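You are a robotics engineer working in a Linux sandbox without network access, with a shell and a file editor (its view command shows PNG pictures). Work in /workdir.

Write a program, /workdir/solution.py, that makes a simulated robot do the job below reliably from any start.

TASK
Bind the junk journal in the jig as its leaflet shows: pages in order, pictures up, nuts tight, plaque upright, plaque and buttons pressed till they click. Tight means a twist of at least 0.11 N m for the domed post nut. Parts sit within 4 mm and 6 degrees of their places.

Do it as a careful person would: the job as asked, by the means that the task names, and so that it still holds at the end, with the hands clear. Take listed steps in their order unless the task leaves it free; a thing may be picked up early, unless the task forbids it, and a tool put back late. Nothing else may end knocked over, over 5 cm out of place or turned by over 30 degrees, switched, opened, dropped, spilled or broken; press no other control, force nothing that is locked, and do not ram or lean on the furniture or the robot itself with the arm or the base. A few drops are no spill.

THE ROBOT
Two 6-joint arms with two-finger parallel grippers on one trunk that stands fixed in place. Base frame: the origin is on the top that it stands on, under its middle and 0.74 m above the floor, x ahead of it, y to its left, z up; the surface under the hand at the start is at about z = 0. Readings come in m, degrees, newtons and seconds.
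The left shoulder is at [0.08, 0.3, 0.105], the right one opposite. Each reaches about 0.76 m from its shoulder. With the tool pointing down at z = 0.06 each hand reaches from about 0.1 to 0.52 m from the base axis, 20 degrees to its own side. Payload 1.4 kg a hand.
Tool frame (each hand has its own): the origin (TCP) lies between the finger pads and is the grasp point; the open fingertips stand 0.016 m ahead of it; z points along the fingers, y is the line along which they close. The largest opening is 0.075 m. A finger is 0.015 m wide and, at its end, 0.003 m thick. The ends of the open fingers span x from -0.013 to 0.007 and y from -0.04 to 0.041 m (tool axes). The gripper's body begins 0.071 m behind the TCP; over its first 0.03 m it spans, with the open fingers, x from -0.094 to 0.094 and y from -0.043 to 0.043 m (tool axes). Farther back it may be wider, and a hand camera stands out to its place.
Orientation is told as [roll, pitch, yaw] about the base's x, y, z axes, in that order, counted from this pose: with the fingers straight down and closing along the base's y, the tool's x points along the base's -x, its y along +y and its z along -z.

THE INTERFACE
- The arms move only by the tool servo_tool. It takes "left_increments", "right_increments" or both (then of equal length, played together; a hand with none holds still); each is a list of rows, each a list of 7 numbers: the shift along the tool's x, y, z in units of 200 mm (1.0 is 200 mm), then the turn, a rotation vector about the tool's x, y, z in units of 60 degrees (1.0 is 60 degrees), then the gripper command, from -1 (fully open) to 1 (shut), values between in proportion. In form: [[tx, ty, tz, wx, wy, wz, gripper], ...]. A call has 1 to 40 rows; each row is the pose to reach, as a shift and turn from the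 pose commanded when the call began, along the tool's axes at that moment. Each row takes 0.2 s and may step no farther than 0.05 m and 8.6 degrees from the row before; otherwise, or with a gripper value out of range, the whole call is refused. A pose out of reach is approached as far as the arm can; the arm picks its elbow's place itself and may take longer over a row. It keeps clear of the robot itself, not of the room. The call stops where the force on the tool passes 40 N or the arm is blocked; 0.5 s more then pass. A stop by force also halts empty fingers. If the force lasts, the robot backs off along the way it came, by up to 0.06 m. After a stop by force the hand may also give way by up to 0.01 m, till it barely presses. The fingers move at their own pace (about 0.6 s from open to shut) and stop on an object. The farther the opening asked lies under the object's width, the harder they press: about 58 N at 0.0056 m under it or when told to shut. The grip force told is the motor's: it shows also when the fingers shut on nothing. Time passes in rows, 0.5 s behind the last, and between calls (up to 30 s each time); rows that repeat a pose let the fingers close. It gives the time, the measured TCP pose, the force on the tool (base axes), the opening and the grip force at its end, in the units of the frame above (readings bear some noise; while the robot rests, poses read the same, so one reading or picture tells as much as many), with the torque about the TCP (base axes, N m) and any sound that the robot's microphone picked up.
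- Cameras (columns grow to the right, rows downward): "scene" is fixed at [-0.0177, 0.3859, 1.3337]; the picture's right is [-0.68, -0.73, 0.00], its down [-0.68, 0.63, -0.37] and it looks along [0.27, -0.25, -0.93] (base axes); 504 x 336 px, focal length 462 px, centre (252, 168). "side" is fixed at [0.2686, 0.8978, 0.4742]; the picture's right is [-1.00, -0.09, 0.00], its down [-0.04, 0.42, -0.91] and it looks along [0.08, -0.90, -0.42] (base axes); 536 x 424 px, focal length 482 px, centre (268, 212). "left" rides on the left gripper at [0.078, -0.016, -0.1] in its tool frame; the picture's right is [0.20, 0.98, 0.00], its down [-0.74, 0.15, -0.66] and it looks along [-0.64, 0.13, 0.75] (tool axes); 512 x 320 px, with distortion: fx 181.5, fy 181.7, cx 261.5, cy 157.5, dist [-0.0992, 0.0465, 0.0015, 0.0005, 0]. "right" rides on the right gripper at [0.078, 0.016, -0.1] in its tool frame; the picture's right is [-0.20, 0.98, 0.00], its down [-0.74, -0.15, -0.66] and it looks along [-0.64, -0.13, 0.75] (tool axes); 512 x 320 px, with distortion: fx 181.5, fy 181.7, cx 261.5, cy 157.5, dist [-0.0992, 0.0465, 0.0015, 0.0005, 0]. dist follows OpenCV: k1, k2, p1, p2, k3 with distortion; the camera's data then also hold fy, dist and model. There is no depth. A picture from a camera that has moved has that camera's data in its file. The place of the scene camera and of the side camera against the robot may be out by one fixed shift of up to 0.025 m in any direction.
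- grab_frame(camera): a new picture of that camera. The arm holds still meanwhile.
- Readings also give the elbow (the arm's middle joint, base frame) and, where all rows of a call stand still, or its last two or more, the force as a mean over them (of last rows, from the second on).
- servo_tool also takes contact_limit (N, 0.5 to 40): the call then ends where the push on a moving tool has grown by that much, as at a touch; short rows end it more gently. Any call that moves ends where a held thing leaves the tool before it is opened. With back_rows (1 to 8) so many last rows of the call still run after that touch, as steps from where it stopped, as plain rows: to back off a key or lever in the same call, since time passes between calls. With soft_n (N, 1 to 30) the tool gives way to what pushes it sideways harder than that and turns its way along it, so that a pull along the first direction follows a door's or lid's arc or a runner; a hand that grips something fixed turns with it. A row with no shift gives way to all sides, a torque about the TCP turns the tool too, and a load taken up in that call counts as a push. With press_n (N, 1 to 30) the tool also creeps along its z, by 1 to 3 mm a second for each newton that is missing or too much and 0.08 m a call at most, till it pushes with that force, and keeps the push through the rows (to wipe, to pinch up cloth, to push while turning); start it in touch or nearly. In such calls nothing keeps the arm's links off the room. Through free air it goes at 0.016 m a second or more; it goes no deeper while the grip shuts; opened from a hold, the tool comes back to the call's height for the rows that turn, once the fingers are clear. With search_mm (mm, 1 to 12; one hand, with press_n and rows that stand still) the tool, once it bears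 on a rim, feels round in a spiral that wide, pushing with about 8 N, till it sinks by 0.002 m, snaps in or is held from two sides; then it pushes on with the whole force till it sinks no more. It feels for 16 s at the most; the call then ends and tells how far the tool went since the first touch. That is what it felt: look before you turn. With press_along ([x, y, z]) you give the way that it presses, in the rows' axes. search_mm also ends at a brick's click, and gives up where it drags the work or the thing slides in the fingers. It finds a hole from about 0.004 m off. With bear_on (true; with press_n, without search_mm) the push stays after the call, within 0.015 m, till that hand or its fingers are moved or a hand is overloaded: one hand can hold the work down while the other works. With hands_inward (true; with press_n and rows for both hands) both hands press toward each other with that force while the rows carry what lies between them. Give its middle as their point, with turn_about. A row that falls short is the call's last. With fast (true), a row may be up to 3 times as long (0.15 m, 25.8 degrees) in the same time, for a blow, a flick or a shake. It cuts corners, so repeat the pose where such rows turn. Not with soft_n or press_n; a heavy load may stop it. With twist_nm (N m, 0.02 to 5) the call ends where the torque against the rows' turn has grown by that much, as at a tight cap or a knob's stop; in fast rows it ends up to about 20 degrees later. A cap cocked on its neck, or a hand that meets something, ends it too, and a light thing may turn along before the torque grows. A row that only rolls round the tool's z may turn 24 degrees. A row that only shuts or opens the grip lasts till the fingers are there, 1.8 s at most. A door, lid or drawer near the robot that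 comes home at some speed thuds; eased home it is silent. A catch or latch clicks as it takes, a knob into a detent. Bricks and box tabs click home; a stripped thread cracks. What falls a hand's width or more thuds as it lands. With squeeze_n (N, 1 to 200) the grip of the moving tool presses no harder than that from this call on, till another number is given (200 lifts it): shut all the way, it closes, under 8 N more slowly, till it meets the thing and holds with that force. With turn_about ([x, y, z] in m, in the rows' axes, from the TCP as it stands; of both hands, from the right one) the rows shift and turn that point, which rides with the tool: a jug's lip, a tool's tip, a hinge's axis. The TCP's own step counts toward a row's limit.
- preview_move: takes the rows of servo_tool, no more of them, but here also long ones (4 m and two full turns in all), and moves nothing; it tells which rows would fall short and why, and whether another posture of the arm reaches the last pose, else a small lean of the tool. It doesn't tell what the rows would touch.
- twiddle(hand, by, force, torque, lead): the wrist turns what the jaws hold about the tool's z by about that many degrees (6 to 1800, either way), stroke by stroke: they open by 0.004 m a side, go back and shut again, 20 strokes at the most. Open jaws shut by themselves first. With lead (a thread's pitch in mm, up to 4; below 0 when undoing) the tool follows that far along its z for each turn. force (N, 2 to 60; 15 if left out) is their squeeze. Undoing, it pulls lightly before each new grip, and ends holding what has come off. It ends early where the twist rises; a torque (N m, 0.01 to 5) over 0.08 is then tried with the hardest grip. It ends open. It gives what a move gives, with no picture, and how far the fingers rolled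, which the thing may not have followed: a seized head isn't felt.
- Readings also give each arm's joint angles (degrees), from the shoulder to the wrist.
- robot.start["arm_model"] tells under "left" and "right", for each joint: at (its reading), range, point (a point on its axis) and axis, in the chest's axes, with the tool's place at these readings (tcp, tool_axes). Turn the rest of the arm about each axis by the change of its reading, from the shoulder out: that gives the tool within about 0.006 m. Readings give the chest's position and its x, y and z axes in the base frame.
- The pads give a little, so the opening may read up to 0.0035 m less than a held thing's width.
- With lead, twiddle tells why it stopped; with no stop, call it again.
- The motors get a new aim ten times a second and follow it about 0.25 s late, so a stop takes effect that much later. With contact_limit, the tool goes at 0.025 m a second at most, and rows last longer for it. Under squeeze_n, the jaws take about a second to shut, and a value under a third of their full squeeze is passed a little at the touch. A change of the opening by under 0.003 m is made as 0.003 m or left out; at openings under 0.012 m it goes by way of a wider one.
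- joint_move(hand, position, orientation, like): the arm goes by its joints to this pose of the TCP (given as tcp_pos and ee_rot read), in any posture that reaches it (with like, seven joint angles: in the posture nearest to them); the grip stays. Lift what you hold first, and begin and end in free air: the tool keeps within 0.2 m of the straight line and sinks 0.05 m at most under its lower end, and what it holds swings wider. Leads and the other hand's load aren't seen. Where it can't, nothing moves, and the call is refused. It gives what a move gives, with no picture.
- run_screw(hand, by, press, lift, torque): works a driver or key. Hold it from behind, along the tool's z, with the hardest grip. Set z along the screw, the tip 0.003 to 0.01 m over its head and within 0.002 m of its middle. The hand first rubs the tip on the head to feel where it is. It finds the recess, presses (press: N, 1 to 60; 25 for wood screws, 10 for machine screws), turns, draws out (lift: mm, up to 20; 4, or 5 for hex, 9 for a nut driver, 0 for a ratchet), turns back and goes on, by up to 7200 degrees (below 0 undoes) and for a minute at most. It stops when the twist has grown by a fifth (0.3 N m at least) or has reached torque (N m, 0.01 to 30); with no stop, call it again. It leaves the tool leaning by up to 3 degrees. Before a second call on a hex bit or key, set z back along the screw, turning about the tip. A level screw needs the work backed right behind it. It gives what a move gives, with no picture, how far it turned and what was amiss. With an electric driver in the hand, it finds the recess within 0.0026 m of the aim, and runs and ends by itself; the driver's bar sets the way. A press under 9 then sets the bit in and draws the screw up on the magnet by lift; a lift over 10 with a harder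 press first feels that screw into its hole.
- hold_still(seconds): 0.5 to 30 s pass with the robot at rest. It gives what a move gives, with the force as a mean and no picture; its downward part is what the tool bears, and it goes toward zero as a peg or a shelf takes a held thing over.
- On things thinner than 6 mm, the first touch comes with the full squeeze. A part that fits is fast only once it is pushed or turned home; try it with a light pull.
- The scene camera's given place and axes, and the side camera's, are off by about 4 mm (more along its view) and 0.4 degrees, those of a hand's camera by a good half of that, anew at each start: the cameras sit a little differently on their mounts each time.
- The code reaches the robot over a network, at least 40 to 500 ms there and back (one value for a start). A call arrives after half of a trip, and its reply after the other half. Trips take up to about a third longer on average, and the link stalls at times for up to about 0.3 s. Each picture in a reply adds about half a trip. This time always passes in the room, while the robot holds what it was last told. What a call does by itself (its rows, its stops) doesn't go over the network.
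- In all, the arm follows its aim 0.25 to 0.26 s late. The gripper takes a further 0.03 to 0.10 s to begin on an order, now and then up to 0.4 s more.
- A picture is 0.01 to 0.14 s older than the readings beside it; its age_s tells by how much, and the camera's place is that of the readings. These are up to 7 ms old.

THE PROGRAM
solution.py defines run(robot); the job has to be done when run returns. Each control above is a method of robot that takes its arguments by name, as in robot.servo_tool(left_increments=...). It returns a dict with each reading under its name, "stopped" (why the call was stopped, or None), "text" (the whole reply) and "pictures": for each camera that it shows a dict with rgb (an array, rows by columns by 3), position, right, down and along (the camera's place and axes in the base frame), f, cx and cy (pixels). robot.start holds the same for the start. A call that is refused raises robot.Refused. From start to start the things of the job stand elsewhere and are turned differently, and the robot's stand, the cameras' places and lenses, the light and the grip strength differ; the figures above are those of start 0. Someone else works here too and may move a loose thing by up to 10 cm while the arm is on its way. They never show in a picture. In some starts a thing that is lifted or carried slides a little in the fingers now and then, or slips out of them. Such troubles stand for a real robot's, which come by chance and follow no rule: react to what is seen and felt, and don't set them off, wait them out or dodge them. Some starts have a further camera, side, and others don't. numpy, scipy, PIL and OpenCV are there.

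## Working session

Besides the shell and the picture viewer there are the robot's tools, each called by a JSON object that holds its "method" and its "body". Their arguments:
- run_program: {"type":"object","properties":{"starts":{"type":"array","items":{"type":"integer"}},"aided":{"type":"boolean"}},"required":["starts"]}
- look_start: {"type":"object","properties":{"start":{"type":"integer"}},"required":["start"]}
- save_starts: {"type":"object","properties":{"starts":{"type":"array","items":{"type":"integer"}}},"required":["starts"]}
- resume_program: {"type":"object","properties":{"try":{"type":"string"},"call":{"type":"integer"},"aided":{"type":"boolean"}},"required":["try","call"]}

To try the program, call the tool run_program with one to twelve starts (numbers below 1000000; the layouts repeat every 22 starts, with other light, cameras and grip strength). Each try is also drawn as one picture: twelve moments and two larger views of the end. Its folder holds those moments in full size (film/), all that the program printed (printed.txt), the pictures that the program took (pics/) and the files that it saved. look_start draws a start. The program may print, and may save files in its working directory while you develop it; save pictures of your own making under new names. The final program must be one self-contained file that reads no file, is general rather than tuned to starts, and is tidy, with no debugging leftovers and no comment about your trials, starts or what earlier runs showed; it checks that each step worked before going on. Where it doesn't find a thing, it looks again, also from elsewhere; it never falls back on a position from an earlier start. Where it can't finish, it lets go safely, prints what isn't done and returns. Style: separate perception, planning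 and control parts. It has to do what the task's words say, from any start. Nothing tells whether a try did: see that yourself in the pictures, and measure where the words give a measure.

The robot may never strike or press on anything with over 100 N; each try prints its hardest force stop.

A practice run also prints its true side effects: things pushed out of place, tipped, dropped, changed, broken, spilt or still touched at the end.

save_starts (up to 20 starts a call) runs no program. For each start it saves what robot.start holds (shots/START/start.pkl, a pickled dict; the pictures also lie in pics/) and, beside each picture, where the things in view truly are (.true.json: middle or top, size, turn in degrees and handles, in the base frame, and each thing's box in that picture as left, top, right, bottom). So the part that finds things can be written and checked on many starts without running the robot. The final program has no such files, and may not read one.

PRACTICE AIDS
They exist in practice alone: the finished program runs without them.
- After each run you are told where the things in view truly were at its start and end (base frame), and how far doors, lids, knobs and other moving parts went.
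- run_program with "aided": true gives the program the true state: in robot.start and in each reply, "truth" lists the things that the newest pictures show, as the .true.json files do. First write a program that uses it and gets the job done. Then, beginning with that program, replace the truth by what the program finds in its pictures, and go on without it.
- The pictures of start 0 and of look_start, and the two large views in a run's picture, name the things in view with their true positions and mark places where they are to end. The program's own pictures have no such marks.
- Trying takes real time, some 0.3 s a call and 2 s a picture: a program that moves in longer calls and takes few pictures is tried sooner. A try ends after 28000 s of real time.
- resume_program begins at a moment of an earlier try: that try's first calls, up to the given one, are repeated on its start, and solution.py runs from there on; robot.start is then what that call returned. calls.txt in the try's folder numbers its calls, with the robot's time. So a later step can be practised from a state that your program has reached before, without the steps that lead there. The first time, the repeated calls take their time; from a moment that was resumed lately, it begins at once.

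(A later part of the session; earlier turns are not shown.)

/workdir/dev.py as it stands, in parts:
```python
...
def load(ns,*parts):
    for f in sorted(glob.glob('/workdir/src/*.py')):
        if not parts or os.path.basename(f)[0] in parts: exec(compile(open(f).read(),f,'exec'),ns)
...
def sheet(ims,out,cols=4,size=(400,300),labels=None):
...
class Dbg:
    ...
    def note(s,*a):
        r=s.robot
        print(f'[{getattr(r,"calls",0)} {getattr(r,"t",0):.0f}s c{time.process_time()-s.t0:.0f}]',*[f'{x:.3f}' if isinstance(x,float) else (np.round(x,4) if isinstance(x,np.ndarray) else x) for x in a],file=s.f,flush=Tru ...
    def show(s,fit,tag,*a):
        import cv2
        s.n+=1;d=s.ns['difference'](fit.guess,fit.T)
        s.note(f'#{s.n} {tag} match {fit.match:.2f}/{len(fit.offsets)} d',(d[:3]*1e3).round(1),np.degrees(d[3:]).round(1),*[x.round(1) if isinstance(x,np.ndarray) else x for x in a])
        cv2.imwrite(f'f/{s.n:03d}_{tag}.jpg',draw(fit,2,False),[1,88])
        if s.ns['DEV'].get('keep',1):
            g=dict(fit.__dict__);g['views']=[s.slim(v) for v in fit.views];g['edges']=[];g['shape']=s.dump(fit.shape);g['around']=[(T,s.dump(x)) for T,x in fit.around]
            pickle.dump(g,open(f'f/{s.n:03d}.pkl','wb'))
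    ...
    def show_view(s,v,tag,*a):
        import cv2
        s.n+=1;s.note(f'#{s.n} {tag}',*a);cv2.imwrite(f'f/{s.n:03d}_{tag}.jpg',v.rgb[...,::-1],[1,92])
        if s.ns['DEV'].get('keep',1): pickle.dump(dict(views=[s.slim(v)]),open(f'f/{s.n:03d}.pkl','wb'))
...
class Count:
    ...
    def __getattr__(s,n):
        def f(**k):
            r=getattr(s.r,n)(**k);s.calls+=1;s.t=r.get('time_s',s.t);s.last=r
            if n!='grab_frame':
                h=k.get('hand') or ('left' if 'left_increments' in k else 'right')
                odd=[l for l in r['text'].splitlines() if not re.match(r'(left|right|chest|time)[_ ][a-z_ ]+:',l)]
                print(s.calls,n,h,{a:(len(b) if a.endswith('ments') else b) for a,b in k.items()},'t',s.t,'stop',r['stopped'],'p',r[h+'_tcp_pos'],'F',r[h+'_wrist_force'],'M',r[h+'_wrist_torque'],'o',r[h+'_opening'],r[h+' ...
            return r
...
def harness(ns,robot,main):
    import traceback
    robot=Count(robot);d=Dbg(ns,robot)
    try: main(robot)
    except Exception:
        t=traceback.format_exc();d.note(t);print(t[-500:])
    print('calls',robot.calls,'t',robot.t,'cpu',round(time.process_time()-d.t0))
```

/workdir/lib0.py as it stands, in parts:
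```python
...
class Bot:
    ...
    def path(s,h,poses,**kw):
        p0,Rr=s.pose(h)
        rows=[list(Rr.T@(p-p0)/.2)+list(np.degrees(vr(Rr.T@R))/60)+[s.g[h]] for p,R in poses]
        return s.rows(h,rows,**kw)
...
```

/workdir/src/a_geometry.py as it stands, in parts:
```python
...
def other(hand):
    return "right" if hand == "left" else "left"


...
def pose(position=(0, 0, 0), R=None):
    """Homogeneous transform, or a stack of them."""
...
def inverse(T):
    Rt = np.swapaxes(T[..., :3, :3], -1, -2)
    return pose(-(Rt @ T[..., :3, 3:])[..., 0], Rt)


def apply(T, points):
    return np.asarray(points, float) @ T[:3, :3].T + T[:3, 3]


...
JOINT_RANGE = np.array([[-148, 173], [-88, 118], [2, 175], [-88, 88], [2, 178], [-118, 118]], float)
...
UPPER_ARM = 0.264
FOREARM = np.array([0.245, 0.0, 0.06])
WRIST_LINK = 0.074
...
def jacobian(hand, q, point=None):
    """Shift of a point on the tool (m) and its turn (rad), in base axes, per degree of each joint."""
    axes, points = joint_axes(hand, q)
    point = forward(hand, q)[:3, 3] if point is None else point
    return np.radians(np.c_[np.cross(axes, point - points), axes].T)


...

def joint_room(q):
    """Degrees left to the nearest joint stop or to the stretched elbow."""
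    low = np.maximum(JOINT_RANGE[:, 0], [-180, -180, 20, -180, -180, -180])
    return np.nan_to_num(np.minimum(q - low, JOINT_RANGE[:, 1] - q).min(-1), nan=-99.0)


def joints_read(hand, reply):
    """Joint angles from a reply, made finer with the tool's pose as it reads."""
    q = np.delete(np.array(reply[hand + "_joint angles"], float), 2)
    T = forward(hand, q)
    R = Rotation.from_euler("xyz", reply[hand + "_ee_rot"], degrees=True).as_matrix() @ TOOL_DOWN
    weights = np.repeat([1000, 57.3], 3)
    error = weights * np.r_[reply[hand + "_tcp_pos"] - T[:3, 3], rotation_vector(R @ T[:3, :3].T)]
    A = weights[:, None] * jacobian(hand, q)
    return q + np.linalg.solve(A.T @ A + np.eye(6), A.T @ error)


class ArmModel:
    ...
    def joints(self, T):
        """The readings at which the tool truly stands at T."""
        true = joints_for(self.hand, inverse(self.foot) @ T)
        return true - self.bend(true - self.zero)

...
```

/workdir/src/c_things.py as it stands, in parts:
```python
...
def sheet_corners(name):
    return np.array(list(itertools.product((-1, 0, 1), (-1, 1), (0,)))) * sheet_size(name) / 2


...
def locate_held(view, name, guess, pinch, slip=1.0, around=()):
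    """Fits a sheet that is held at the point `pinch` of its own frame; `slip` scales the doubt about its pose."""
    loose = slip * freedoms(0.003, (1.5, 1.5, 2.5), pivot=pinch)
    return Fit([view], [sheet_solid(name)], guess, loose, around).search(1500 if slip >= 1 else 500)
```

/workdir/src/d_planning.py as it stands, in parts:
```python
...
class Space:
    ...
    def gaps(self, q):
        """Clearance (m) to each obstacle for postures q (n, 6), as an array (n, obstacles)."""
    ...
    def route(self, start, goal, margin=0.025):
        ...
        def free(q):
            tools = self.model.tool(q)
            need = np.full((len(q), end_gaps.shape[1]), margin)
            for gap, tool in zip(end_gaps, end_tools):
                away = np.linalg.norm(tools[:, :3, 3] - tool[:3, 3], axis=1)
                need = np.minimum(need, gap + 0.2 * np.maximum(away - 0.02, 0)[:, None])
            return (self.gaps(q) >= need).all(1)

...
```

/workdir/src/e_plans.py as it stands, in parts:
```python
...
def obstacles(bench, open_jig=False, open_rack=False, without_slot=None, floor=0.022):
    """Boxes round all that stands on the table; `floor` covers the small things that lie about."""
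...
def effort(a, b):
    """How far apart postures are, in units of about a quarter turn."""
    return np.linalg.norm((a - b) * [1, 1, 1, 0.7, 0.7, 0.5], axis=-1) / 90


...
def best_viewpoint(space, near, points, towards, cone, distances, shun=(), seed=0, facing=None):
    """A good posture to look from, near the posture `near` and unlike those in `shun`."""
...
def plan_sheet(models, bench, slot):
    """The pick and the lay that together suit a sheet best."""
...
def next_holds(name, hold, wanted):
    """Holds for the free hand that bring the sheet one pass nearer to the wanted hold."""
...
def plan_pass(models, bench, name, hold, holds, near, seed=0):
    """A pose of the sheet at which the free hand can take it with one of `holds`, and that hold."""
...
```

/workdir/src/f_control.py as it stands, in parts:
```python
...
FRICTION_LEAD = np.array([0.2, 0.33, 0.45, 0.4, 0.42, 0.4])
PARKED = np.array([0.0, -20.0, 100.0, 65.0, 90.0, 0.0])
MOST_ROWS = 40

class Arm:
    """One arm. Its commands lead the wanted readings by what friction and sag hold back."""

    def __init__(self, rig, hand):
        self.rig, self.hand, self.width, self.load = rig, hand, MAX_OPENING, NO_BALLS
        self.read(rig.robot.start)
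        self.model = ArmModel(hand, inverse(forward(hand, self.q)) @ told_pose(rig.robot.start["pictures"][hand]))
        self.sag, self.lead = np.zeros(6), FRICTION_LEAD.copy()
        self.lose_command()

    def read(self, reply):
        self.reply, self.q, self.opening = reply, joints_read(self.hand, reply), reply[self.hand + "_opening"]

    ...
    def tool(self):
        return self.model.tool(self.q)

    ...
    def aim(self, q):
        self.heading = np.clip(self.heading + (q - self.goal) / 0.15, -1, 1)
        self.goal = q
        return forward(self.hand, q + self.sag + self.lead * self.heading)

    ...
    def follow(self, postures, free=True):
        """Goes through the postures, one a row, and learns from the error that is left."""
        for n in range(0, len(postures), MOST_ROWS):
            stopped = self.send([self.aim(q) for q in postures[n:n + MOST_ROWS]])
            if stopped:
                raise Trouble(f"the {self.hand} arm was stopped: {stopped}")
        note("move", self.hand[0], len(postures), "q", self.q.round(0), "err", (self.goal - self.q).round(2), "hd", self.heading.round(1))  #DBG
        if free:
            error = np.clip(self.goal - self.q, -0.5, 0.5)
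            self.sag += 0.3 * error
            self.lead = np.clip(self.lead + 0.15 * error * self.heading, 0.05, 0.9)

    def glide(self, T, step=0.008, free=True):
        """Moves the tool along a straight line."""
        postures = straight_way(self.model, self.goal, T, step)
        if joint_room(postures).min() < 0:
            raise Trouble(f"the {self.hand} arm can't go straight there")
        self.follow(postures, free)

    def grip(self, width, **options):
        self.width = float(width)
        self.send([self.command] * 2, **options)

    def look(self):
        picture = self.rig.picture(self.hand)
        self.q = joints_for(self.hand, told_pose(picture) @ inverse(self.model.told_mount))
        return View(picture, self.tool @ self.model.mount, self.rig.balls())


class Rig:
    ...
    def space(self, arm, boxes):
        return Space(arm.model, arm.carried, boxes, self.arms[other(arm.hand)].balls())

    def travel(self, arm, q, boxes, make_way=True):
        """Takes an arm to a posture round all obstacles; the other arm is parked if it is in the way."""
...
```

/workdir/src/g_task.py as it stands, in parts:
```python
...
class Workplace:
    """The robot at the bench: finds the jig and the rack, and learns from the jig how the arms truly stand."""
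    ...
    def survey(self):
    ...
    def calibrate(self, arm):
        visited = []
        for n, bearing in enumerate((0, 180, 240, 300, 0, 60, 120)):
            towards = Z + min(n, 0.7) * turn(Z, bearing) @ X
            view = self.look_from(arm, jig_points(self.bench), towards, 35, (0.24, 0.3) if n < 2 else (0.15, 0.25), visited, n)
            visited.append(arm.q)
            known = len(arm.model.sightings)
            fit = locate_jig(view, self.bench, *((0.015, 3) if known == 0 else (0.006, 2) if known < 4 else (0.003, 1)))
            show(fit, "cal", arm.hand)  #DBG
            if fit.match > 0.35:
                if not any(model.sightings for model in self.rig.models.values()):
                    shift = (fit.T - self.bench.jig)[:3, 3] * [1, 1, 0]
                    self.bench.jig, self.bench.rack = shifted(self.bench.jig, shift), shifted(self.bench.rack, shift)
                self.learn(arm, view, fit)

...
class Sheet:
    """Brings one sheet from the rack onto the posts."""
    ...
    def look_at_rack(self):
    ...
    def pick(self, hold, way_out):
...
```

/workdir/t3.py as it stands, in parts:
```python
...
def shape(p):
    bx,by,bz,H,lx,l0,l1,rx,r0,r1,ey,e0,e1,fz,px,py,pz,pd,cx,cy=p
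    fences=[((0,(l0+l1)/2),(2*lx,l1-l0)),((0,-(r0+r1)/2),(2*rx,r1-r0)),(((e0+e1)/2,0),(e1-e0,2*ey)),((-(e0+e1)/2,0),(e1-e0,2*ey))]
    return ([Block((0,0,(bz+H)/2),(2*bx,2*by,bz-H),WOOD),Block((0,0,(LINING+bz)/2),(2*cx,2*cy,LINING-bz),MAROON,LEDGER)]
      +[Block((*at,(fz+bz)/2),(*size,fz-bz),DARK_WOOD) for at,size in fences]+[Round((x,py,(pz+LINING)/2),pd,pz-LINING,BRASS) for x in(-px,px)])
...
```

```bash
cd /workdir; grep -v move runs/010_start0/log.txt | cut -c1-170; cat >> dev.py <<'EOF'
EOF
cat > m.py <<'EOF'
"""m.py RUNDIR cols w n1 n2 ... : montage of numbered debug pictures -> v/a.png ; n may be a-b or n@x0,y0,x1,y1 (fractions*100)"""
import sys,glob,cv2,dev
d=glob.glob(f'/workdir/runs/*{sys.argv[1]}')[-1];cols,w=int(sys.argv[2]),int(sys.argv[3]);ims=[];lab=[]
for a in sys.argv[4:]:
    a,_,c=a.partition('@');r=[int(x) for x in a.split('-')]
    for n in range(r[0],r[-1]+1):
        f=glob.glob(f'{d}/f/{n:03d}_*.jpg')[0];im=cv2.imread(f)
        if c:
            x0,y0,x1,y1=[float(x)/100 for x in c.split(',')];H,W=im.shape[:2];im=im[int(y0*H):int(y1*H),int(x0*W):int(x1*W)]
        ims.append(im);lab.append(f.split('/')[-1][:-4])
dev.sheet(ims,'/workdir/v/a.png',cols,(w,int(w*max(i.shape[0]/i.shape[1] for i in ims))),lab)
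EOF
python m.py 010_start0 3 512 15-26
```

```text
[0 0s c1] scene jig [0.3078 0.1394 0.0002] 0.542 rack [ 0.3472 -0.1168  0.0027] -0.072 0.613
[6 11s c2] #1 cal match 0.55/417 d [ 6.5 -3.9  1.2] [-0.9  0.8 -2.1] left
[6 11s c2] learnt left left over [0.0004 0.0818] zero [-0.3 -0.   0.  -0.4  1.3  1.3] seat [0.0005 0.0004 0.0003]
[8 14s c2] #2 cal match 0.49/405 d [ 1.5  2.6 -0.7] [0.  0.1 0.2] left
[8 14s c2] learnt left left over [0.0012 0.2084] zero [-0.  -0.2  0.2 -0.4  1.5  1.5] seat [ 0.0005 -0.0009  0.0017]
[10 18s c3] #3 cal match 0.48/458 d [ 2.4  3.3 -2.2] [ 0.   0.1 -0. ] left
[10 18s c3] learnt left left over [0.0011 0.1796] zero [ 0.   0.1  0.1 -0.6  1.6  1.5] seat [-0.0013 -0.0015  0.0006]
[13 28s c3] #4 cal match 0.47/411 d [-0.3  3.9  3.5] [ 0.5 -0.2  0.1] left
[13 28s c3] learnt left left over [0.0006 0.0875] zero [ 0.2  0.3  0.1 -0.9  1.3  1.8] seat [-0.0018 -0.      0.0017]
[15 32s c3] #5 cal match 0.57/455 d [ 0.5  0.3 -0.1] [0.3 0.1 0.4] left
[15 32s c3] learnt left left over [0.0008 0.3004] zero [ 0.2  0.2  0.1 -1.   1.3  1.8] seat [-0.0018 -0.0002  0.0018]
[17 36s c4] #6 cal match 0.62/457 d [ 0.5 -0.7  1. ] [0.  0.4 0.2] left
[17 36s c4] learnt left left over [0.0008 0.326 ] zero [ 0.2  0.3  0.1 -0.9  1.3  1.7] seat [-0.0015 -0.0004  0.0023]
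[19 42s c4] #7 cal match 0.51/445 d [-1.7 -0.7  0.9] [-0.   0.5 -0.1] left
[19 42s c4] learnt left left over [0.0008 0.1866] zero [ 0.2  0.3  0.1 -1.2  1.3  1.6] seat [-0.0014 -0.0005  0.0021]
[22 51s c5] #8 cal match 0.52/444 d [5.7 9.6 3. ] [ 0.9  0.1 -0.3] right
[22 51s c5] learnt right left over [0.0001 0.0194] zero [ 0.1 -0.   0.1  0.7  0.4 -0.5] seat [ 0.0001 -0.0003 -0.0002]
[24 54s c5] #9 cal match 0.52/408 d [1.2 0.2 4.2] [ 0.4  0.4 -0.2] right
[24 54s c5] learnt right left over [0.001  0.1661] zero [-0.1  0.2  0.2  0.4 -0.2 -0.4] seat [ 0.0011 -0.0009 -0.0018]
[26 60s c6] #10 cal match 0.51/495 d [ 3.1 -3.1  0.8] [-0.4  0.2 -0. ] right
[26 60s c6] learnt right left over [0.0008 0.1459] zero [ 0.   0.3  0.2  0.4 -0.5 -0.1] seat [-0.0004  0.0006 -0.0012]
[28 64s c6] #11 cal match 0.53/443 d [-2.  -0.6 -0.7] [ 0.1  0.1 -0.1] right
[28 64s c6] learnt right left over [0.0003 0.0562] zero [ 0.1  0.3  0.3  0.1 -0.4 -0.1] seat [-0.      0.0003 -0.0026]
[30 68s c6] #12 cal match 0.54/403 d [-1.2 -0.6  0.1] [0.4 0.1 0.2] right
[30 68s c6] learnt right left over [0.0011 0.3252] zero [ 0.   0.2  0.3  0.3 -0.3 -0.2] seat [ 0.0001  0.0001 -0.0026]
[33 79s c7] #13 cal match 0.61/457 d [-1.5  1.6  0.5] [0.1 0.2 0.2] right
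[33 79s c7] learnt right left over [0.0009 0.168 ] zero [ 0.   0.3  0.3  0.3 -0.4 -0.1] seat [-0.0001  0.0002 -0.0018]
[35 83s c7] #14 cal match 0.54/481 d [-0.1  0.5  1.1] [0.3 0.1 0. ] right
[35 83s c7] learnt right left over [0.0012 0.1959] zero [-0.   0.2  0.3  0.3 -0.5 -0.2] seat [ 0.      0.0001 -0.0018]
[38 92s c7] #15 rack match 0.60/602 d [2.7 1.9 0.5] [0.  0.  0.7]
[42 103s c8] #16 rack match 0.54/633 d [ 0.9 -1.  -0.3] [ 0.1  0.1 -0.4]
[42 103s c8] #17 slot match 0.60/93 d [ 0. -0.  0.] [ 0.  -0.1  0. ] 6
[45 107s c8] #18 pinch
[49 114s c8] #19 out
[53 122s c8] #20 held match 0.70/116 d [1.3 4.2 1.4] [-1.2 -0.3 -0.3]
[56 129s c9] #21 pinch
[63 146s c9] #22 held match 0.50/82 d [-1.1 -2.8 -0.6] [-0.7  0.6  0.1]
[66 153s c9] #23 pinch
[72 167s c10] #24 jig match 0.57/451 d [-1.7  1.5 -0.4] [0.1 0.1 0.2]
[72 167s c10] learnt right left over [0.0011 0.1303] zero [ 0.   0.1  0.3  0.4 -0.4 -0.1] seat [ 0.0001  0.     -0.0019]
[74 173s c10] #25 over match 0.65/123 d [ 1.6  3.  -1.9] [0.4 0.7 0.6] holes [  3.2   4.1 101.    3.1   5.8 100.2]
[77 176s c10] #26 over match 0.60/126 d [ 0.2  0.8 -0.4] [-0.1  0.1  0.3] holes [-2.  -1.1 74.9 -2.  -1.5 74.4]
[80 180s c10] #27 over match 0.62/127 d [-0.7 -0.4 -0.7] [ 0.1 -0.  -0.4] holes [-1.5  0.1 75.7 -1.5 -0.9 75.6]
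[83 183s c10] #28 over match 0.60/126 d [ 0.9  0.1 -0.7] [0.  0.2 0. ] holes [ 1.2  0.1 74.8  1.2  0.7 74.1]
[86 186s c10] #29 over match 0.59/125 d [0.1 0.1 0. ] [ 0.1 -0.1 -0.1] holes [ 1.3  0.6 74.3  1.3  0.7 73.7]
[89 189s c10] #30 over match 0.63/128 d [-0.7  0.2  0.5] [-0.1 -0.3 -0.1] holes [-1.8 -0.4 75.7 -1.8 -0.4 76. ]
[92 192s c11] #31 over match 0.59/127 d [-0.4 -0.1  0.3] [ 0.  -0.2 -0.1] holes [-0.6 -0.  75.2 -0.6 -0.3 75.6]
[94 195s c11] #32 over match 0.55/126 d [-0.1 -0.1 -0.3] [0.1 0.  0. ] holes [-0.1 -0.3 68.  -0.1 -1.  69.1]
[97 199s c11] #33 laid
[101 207s c11] #34 rack match 0.55/486 d [-1.1 -0.6 -0.1] [ 0.3  0.1 -0.4]
[101 207s c11] #35 slot match 0.45/78 d [0.  0.1 0.2] [-0.  -0.1 -0. ] 0
[104 211s c11] #36 pinch
[108 217s c11] #37 out
[112 227s c12] #38 held match 0.53/115 d [-1.6  0.2 -0.5] [-0.2  0.1  0.3]
[115 234s c12] #39 pinch
[121 247s c12] #40 jig match 0.32/391 d [-2.   0.9  0.4] [0.1 0.1 0.2]
[121 247s c12] learnt right left over [0.001  0.1538] zero [ 0.1  0.2  0.3  0.4 -0.4  0. ] seat [ 0.0002 -0.     -0.0019]
[123 253s c13] #41 over match 0.52/127 d [ 2.  -1.9  1.1] [-0.3 -0.3 -0.3] holes [  4.1   0.2 102.2   4.1   0.2 103.5]
[126 257s c13] #42 over match 0.54/124 d [0.4 0.8 0.1] [-0.2 -0.   0.2] holes [-0.   0.7 77.8 -0.   0.7 79. ]
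[128 259s c13] #43 over match 0.61/127 d [-0.6 -0.3  0.5] [-0.   0.1 -0.3] holes [ 0.1  1.3 76.1 -0.1 -1.1 80.8]
[131 263s c13] #44 laid
```

View /workdir/v/a.png

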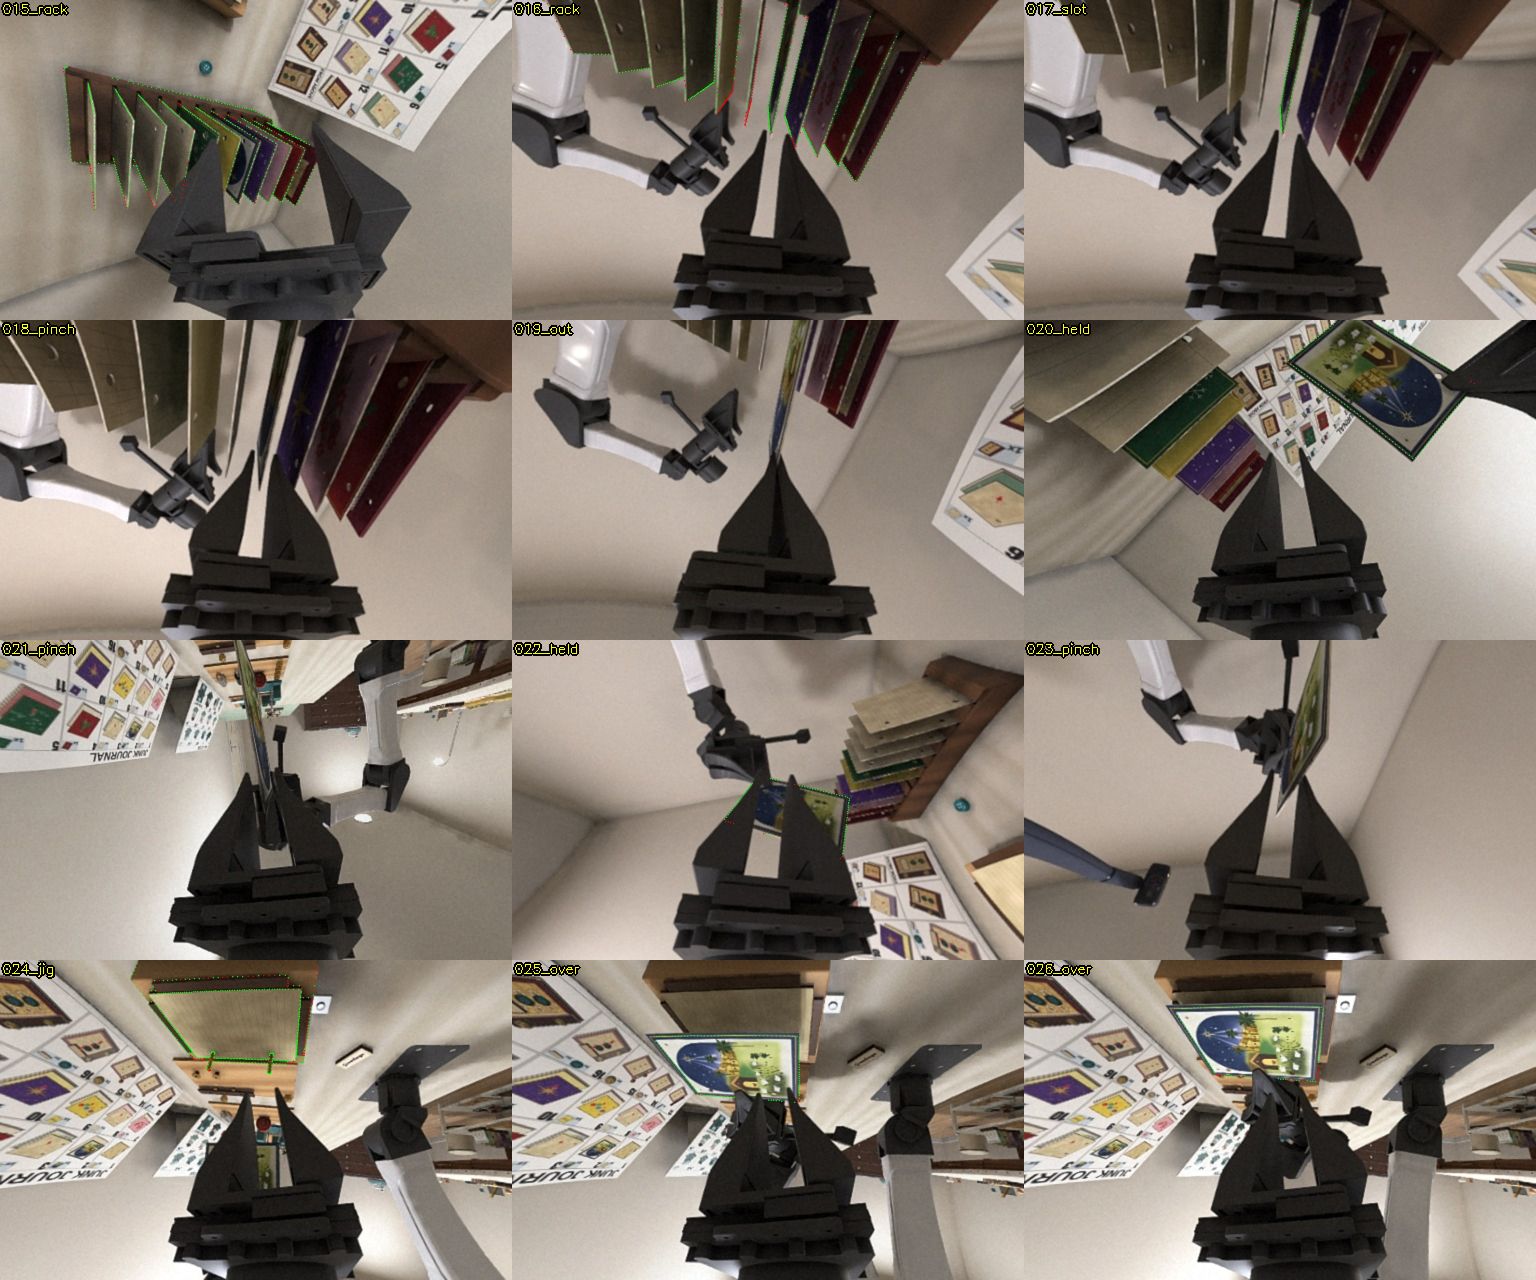

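```bash
cd /workdir; python m.py 010_start0 3 512 24@20,0,65,50 31@20,0,65,50 32@20,0,65,50 33@20,0,65,50 40@15,0,85,70 42@15,0,85,70 43@15,0,85,70 44@15,0,85,70; awk '$1>=73 && $1<=97' runs/010_start0/replies.txt | cut -c1-220; grep move runs/010_start0/log.txt | sed -n 1,200p | awk 'NR>=40 && NR<=58'
```

```text
73 servo_tool left {'left_increments': 22} t 172.8 stop None p [0.3207, 0.1849, 0.1018] F [0.2, -1.4, 0.1] M [0.04, -0.02, 0.09] o 0.0004 55.4 ["left joints allow a turn about the tool's z of: [150.0, -60.0]"]
75 servo_tool left {'left_increments': 4} t 174.7 stop None p [0.3168, 0.1805, 0.0854] F [-1.5, 0.3, 3.8] M [0.01, 0.05, 0.0] o 0.0004 55.2 ["left joints allow a turn about the tool's z of: [130.0, -60.0]"]
76 servo_tool left {'left_increments': 5} t 176.4 stop None p [0.3154, 0.1781, 0.076] F [-0.6, 1.3, 1.1] M [0.01, 0.03, 0.03] o 0.0004 55.2 ["left joints allow a turn about the tool's z of: [120.0, -60.0]"]
78 servo_tool left {'left_increments': 2} t 177.9 stop None p [0.3169, 0.179, 0.0858] F [-1.4, -1.4, -2.7] M [0.01, -0.01, 0.03] o 0.0004 55.2 ["left joints allow a turn about the tool's z of: [130.0, -60.0]"]
79 servo_tool left {'left_increments': 5} t 179.6 stop None p [0.3163, 0.1793, 0.0777] F [-1.7, -0.7, 1.7] M [-0.02, 0.05, 0.02] o 0.0004 55.1 ["left joints allow a turn about the tool's z of: [120.0, -60.0]"]
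81 servo_tool left {'left_increments': 2} t 181.0 stop None p [0.3179, 0.1788, 0.085] F [1.9, 0.4, -2.7] M [-0.01, -0.04, -0.08] o 0.0004 55.6 ["left joints allow a turn about the tool's z of: [130.0, -50.0]"]
82 servo_tool left {'left_increments': 5} t 182.8 stop None p [0.3182, 0.1797, 0.077] F [-0.3, -0.3, 1.2] M [0.0, 0.09, 0.0] o 0.0004 55.6 ["left joints allow a turn about the tool's z of: [120.0, -50.0]"]
84 servo_tool left {'left_increments': 2} t 184.2 stop None p [0.3187, 0.1792, 0.0863] F [0.4, -1.0, -2.0] M [0.05, -0.06, -0.01] o 0.0004 55.0 ["left joints allow a turn about the tool's z of: [130.0, -50.0]"]
85 servo_tool left {'left_increments': 5} t 185.9 stop None p [0.3181, 0.1799, 0.0765] F [-0.4, 0.1, 1.7] M [-0.01, 0.1, 0.05] o 0.0004 55.4 ["left joints allow a turn about the tool's z of: [120.0, -60.0]"]
87 servo_tool left {'left_increments': 2} t 187.4 stop None p [0.3175, 0.1786, 0.0855] F [1.6, 0.1, -2.4] M [0.0, -0.02, -0.01] o 0.0004 55.3 ["left joints allow a turn about the tool's z of: [130.0, -50.0]"]
88 servo_tool left {'left_increments': 5} t 189.1 stop None p [0.3156, 0.1787, 0.0778] F [-0.4, 0.8, 2.2] M [-0.04, 0.08, 0.01] o 0.0004 55.1 ["left joints allow a turn about the tool's z of: [120.0, -50.0]"]
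90 servo_tool left {'left_increments': 2} t 190.6 stop None p [0.3172, 0.1794, 0.0862] F [-0.4, -0.3, -3.5] M [0.0, -0.07, 0.01] o 0.0004 54.8 ["left joints allow a turn about the tool's z of: [130.0, -60.0]"]
91 servo_tool left {'left_increments': 5} t 192.3 stop None p [0.3171, 0.1791, 0.0772] F [-1.6, -0.1, 1.8] M [0.0, 0.03, 0.0] o 0.0004 55.6 ["left joints allow a turn about the tool's z of: [120.0, -60.0]"]
93 servo_tool left {'left_increments': 8} t 195.0 stop None p [0.3177, 0.1788, 0.0705] F [0.5, 0.9, 4.0] M [-0.01, 0.1, 0.0] o 0.0004 55.6 ["left joints allow a turn about the tool's z of: [110.0, -60.0]"]
95 servo_tool left {'left_increments': 2} t 197.1 stop None p [0.3177, 0.179, 0.0708] F [0.4, -0.2, -0.1] M [0.02, 0.04, -0.02] o 0.0101 0.2 ["left joints allow a turn about the tool's z of: [120.0, -60.0]"]
96 servo_tool left {'left_increments': 7} t 199.2 stop None p [0.3047, 0.2053, 0.0762] F [0.3, -2.5, -1.7] M [0.0, -0.07, 0.05] o 0.0101 0.1 ["left joints allow a turn about the tool's z of: [120.0, -70.0]"]
[76 176s c10] move l 5 q [-11.   7. 163. -54.  18.  60.] err [-0.35 -0.49 -0.21  0.83  0.32 -0.61] hd [ 1.   1.   1.  -1.  -1.   0.9]
[78 178s c10] move l 2 q [-11.   4. 162. -49.  18.  59.] err [-0.02  0.13  0.12 -0.18  0.36  0.17] hd [ 1. -1. -1.  1. -1. -1.]
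[79 180s c10] move l 5 q [-12.   6. 162. -51.  18.  58.] err [ 0.06  0.53  0.18 -1.33  0.38  0.64] hd [ 1.  1.  1. -1. -1. -1.]
[81 181s c10] move l 2 q [-11.   4. 162. -50.  19.  60.] err [-0.21  0.26 -0.02 -0.57 -0.44 -0.04] hd [ 0.7 -1.  -0.5  1.   0.5  1. ]
[82 183s c10] move l 5 q [-12.   7. 163. -53.  19.  60.] err [-0.    0.27 -0.04 -0.56 -0.41 -0.  ] hd [ 0.7  1.   1.  -1.   0.5  1. ]
[84 184s c10] move l 2 q [-11.   3. 162. -50.  19.  60.] err [-0.12  0.03  0.38 -0.54 -0.28  0.07] hd [ 0.8 -1.  -1.   1.   0.1  1. ]
[85 186s c10] move l 5 q [-12.   7. 163. -54.  19.  60.] err [ 0.09 -0.51  0.2  -0.14 -0.15 -0.09] hd [ 0.7  1.   1.  -1.   0.1  1. ]
[87 187s c10] move l 2 q [-11.   4. 163. -52.  19.  60.] err [-0.17 -0.6  -0.19  1.77 -0.15 -0.38] hd [ 0.9 -1.  -1.   1.   0.9  1. ]
[88 189s c10] move l 5 q [-11.   6. 163. -54.  19.  60.] err [-0.06  0.25 -0.44  0.37 -0.23 -0.25] hd [ 0.9  1.   1.  -1.   0.8  1. ]
[90 191s c10] move l 2 q [-12.   3. 162. -50.  19.  60.] err [ 0.13  0.18 -0.11  0.23  0.13  0.09] hd [ 1.  -1.  -1.   1.   1.   0.1]
[91 192s c10] move l 5 q [-11.   6. 163. -53.  19.  59.] err [ 0.05 -0.05 -0.01 -0.06  0.12  0.19] hd [ 1.  1.  1. -1.  1.  0.]
[93 195s c11] move l 8 q [-11.  10. 163. -59.  19.  60.] err [-0.02  0.44  0.19  0.61  0.69 -0.54] hd [ 0.8  1.   1.  -1.   1.   0. ]
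[96 199s c11] move l 7 q [-19.   3. 161. -36.  12.  46.] err [ 0.01  0.32  0.44 -1.28 -0.32  0.7 ] hd [-1. -1. -1.  1. -1. -1.]
[98 201s c11] move l 4 q [-19.  -6. 159. -24.  12.  46.] err [ 0.19 -0.6   0.08  0.31  0.03  0.51] hd [-0.8 -1.  -1.   1.   1.  -1. ]
[100 207s c11] move r 19 q [ 29.  -8. 102.  76.  61. -57.] err [ 0.12 -0.07 -0.07  0.11  0.23  0.35] hd [-1.  1.  1.  1. -1.  1.]
[102 209s c11] move r 2 q [ 30.  -9. 104.  73.  60. -55.] err [ 0.42 -0.37  0.52 -0.53  0.33  0.51] hd [ 1.  -1.   1.  -1.  -0.9  1. ]
[103 211s c11] move r 7 q [ 34. -10. 111.  65.  61. -51.] err [-0.04  0.41 -0.14  0.17  0.01  0.08] hd [ 1.   0.4  1.  -1.   1.   1. ]
[106 214s c11] move r 6 q [ 33.  -8. 103.  71.  62. -52.] err [-0.26 -0.29 -0.13  0.27 -0.18  0.02] hd [-1.   1.  -1.   1.   0.3 -1. ]
[107 217s c11] move r 11 q [ 49.   9.  77.  73.  66. -34.] err [-0.11  0.07 -0.33  0.25 -0.23 -0.54] hd [ 1.  1. -1.  1.  1.  1.]
```

View /workdir/v/a.png

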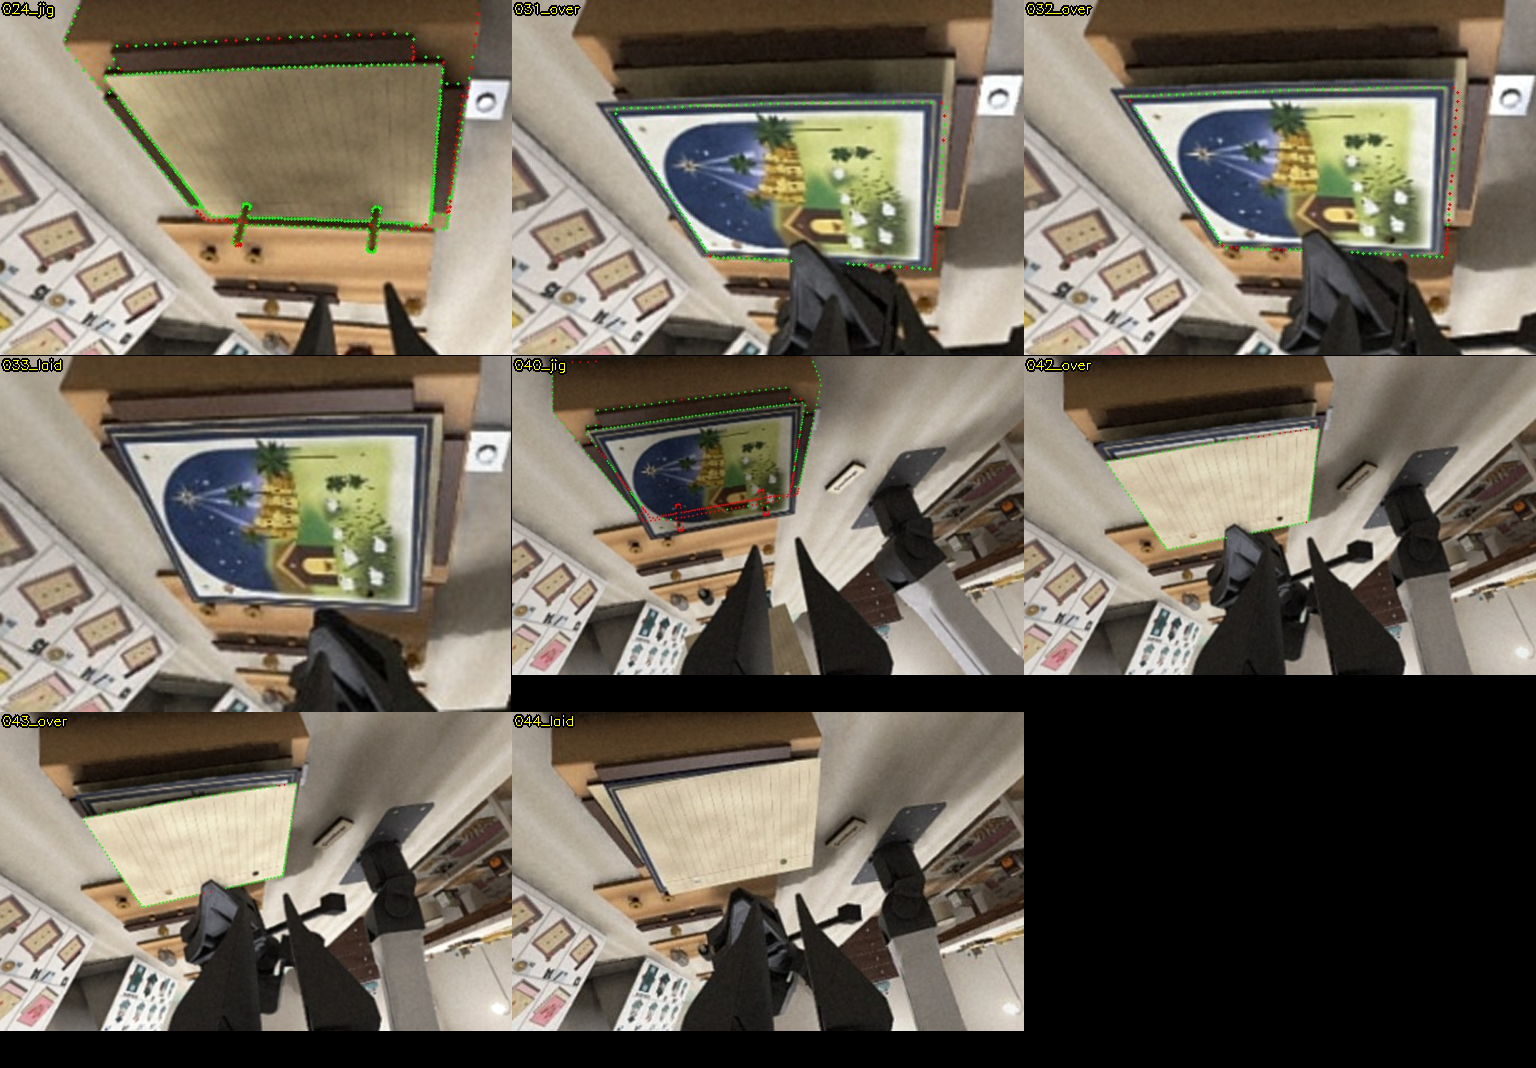

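```bash
cd /workdir
python - <<'EOF'
p='/workdir/src/f_control.py';s=open(p).read()
s=s.replace('''class Arm:
    """One arm. Its commands lead the wanted readings by what friction and sag hold back."""
''','''class Lag:
    """Running estimate of how far (degrees) each joint stays behind its command, by sag and by friction."""

    def __init__(self):
        self.x, self.doubt = np.r_[np.zeros(6), FRICTION_LEAD], np.diag(np.repeat([0.15, 0.1], 6) ** 2)

    def at(self, heading):
        return self.x[:6] + self.x[6:] * heading

    def learn(self, error, heading, J, travelled):
        """One step of a Kalman filter; J is the arm's Jacobian, through which the scatter of its aim comes."""
        self.doubt += np.diag(np.repeat([0.08, 0.03], 6) ** 2) * min(travelled + 0.03, 1)
        scatter = np.linalg.solve(J, np.diag(np.repeat([0.0005, 0.002], 3)))
        H = np.c_[np.eye(6), np.diag(heading)]
        spread = H @ self.doubt @ H.T + scatter @ scatter.T + np.diag((0.08 + 0.4 * (1 - np.abs(heading))) ** 2)
        gain = self.doubt @ H.T @ np.linalg.inv(spread)
        self.x += gain @ np.clip(error, -2, 2)
        self.doubt -= gain @ H @ self.doubt


class Arm:
    """One arm. Its commands lead the wanted readings by what friction and sag hold back."""
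''')
s=s.replace("self.sag, self.lead = np.zeros(6), FRICTION_LEAD.copy()","self.lag = Lag()")
s=s.replace("q + self.sag + self.lead * self.heading","q + self.lag.at(self.heading)")
a=s.index('        note("move"');b=s.index("    def glide")
s=s[:a]+'''        note("move", self.hand[0], len(postures), "q", self.q.round(0), "err", (self.goal - self.q).round(2), "hd", self.heading.round(1), "mm", (1e3 * (self.model.tool(self.goal) - self.tool)[:3, 3]).round(1), self.lag.x.round(2))  #DBG
        if free:
            self.lag.learn(self.goal - self.q, self.heading, jacobian(self.hand, self.q), effort(before, self.q))

'''+s[b:]
s=s.replace('''        for n in range(0, len(postures), MOST_ROWS):''','''        before = self.q
        for n in range(0, len(postures), MOST_ROWS):''')
open(p,'w').write(s)
p='/workdir/src/g_task.py';s=open(p).read()
s=s.replace("towards, 35, (0.24, 0.3) if n < 2","towards, 65, (0.24, 0.3) if n < 2")
open(p,'w').write(s)
p='/workdir/dev.py';s=open(p).read()
s=s.replace("v.rgb[...,::-1],[1,92]","v.rgb[...,::-1].astype(np.uint8),[1,92]").replace("(left|right|chest|time)[_ ][a-z_ ]+:","(left|right|chest|time)[_ ][a-z_ \\']+:")
open(p,'w').write(s)
EOF
cat > solution.py <<'EOF'
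import os;os.environ['OPENBLAS_NUM_THREADS']='1'
import sys;sys.path.insert(0,'/workdir')
import dev
DEV={'sheets':2}
dev.load(globals());cv2.setNumThreads(1)
def main(robot):
    place=Workplace(robot);place.survey();b=place.bench
    for name in SHEETS:
        s=Sheet(place,name);s.look_at_rack();b.laid=['ledger']
        (hold,way),(wanted,tilt)=plan_sheet(place.rig.models,b,s.slot);s.pick(hold,way)
        g,t=s.arms[hold.hand],s.arms[other(hold.hand)]
        sheet,h=plan_pass(place.rig.models,b,name,s.hold,next_holds(name,hold,wanted),{k:a.q for k,a in s.arms.items()})
        place.travel(g,g.model.joints(sheet@s.hold.T));t.grip(0)
        for side in (1,-1):
            try:
                sp=place.rig.space(t,obstacles(b))
                place.travel(t,best_viewpoint(sp,t.q,apply(sheet,sheet_corners(name)),side*sheet[:3,2],50,(.12,.17),facing=sheet[:3,2]),make_way=False)
                show(locate_held(t.look(),name,g.tool@inverse(s.hold.T),s.hold.T[:3,3]),f'face{side}_{name}')
            except Trouble as e: note(e)
        place.travel(t,PARKED)
        place.travel(g,g.model.joints(pose((.2,.3 if g.hand=='left' else -.3,.15),TOOL_DOWN))*0+PARKED+[-80*MIRROR[g.hand]*-1*(1 if g.hand=='right' else 1)*0,0,0,0,0,0])
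        place.travel(g,PARKED+[-75 if g.hand=='left' else 60,0,0,0,0,0])
        g.grip(.03);g.load=NO_BALLS;place.travel(g,PARKED)
def run(robot): dev.harness(globals(),robot,main)
EOF
python dry.py 0;python dry.py 7; grep -c face /tmp/dry_start0/log.txt /tmp/dry_start7/log.txt
```

```text
'time_s',s.t);s.last=r
  File "/workdir/dry.py", line 22, in servo_tool
    T=T0@nudge(np.r_[np.array(r[:3])*.2,np.radians(np.array(r[3:6])*60)]);a=apart(s.T[h],T);assert a[0]<.05 and a[1]<8.6,a;s.T[h]=T;assert joint_room(joints_for(h,T))>-1,joints_for(h,T)
                                                                                                                                           ^^^^^^^^^^^^^^^^^^^^^^^^^^^^^^
AssertionError: [-90.103  -32.9619  97.71   174.5381  43.818  162.048 ]

calls 72 t 157.00000000000009 cpu 10
calls 210 t 526.9 cpu 21
/tmp/dry_start0/log.txt:3
/tmp/dry_start7/log.txt:14
```

```bash
cd /workdir; python - <<'EOF'
p='/workdir/src/a_geometry.py';s=open(p).read()
a=s.index('def joint_room');b=s.index('def joints_read')
s=s[:a]+'''def joint_room(q):
    """Degrees left to the nearest joint stop, to the stretched elbow, or till the wrist is over the arm's foot."""
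    low = np.maximum(JOINT_RANGE[:, 0], [-180, -180, 20, -180, -180, -180])
    lean, fore, wrist = np.radians(np.moveaxis(np.cumsum(q[..., 1:4], -1) - [0, 90, 90], -1, 0))
    radius = UPPER_ARM * np.sin(lean) + FOREARM[0] * np.cos(fore) + FOREARM[2] * np.sin(fore) + WRIST_LINK * np.cos(wrist)
    room = np.minimum(np.minimum(q - low, JOINT_RANGE[:, 1] - q).min(-1), 300 * (radius - 0.05))
    return np.nan_to_num(room, nan=-99.0)


'''+s[b:]
open(p,'w').write(s)
p='/workdir/src/d_planning.py';s=open(p).read()
s=s.replace("return (self.gaps(q) >= need).all(1)","return (self.gaps(q) >= need).all(1) & (joint_room(q) > min(2, joint_room(ends).min() - 1))")
open(p,'w').write(s)
EOF
python dry.py 0;python dry.py 1; grep -c face /tmp/dry_start0/log.txt /tmp/dry_start1/log.txt
```

```text
calls 206 t 477.2 cpu 18
calls 208 t 504.7 cpu 22
/tmp/dry_start0/log.txt:15
/tmp/dry_start1/log.txt:16
```

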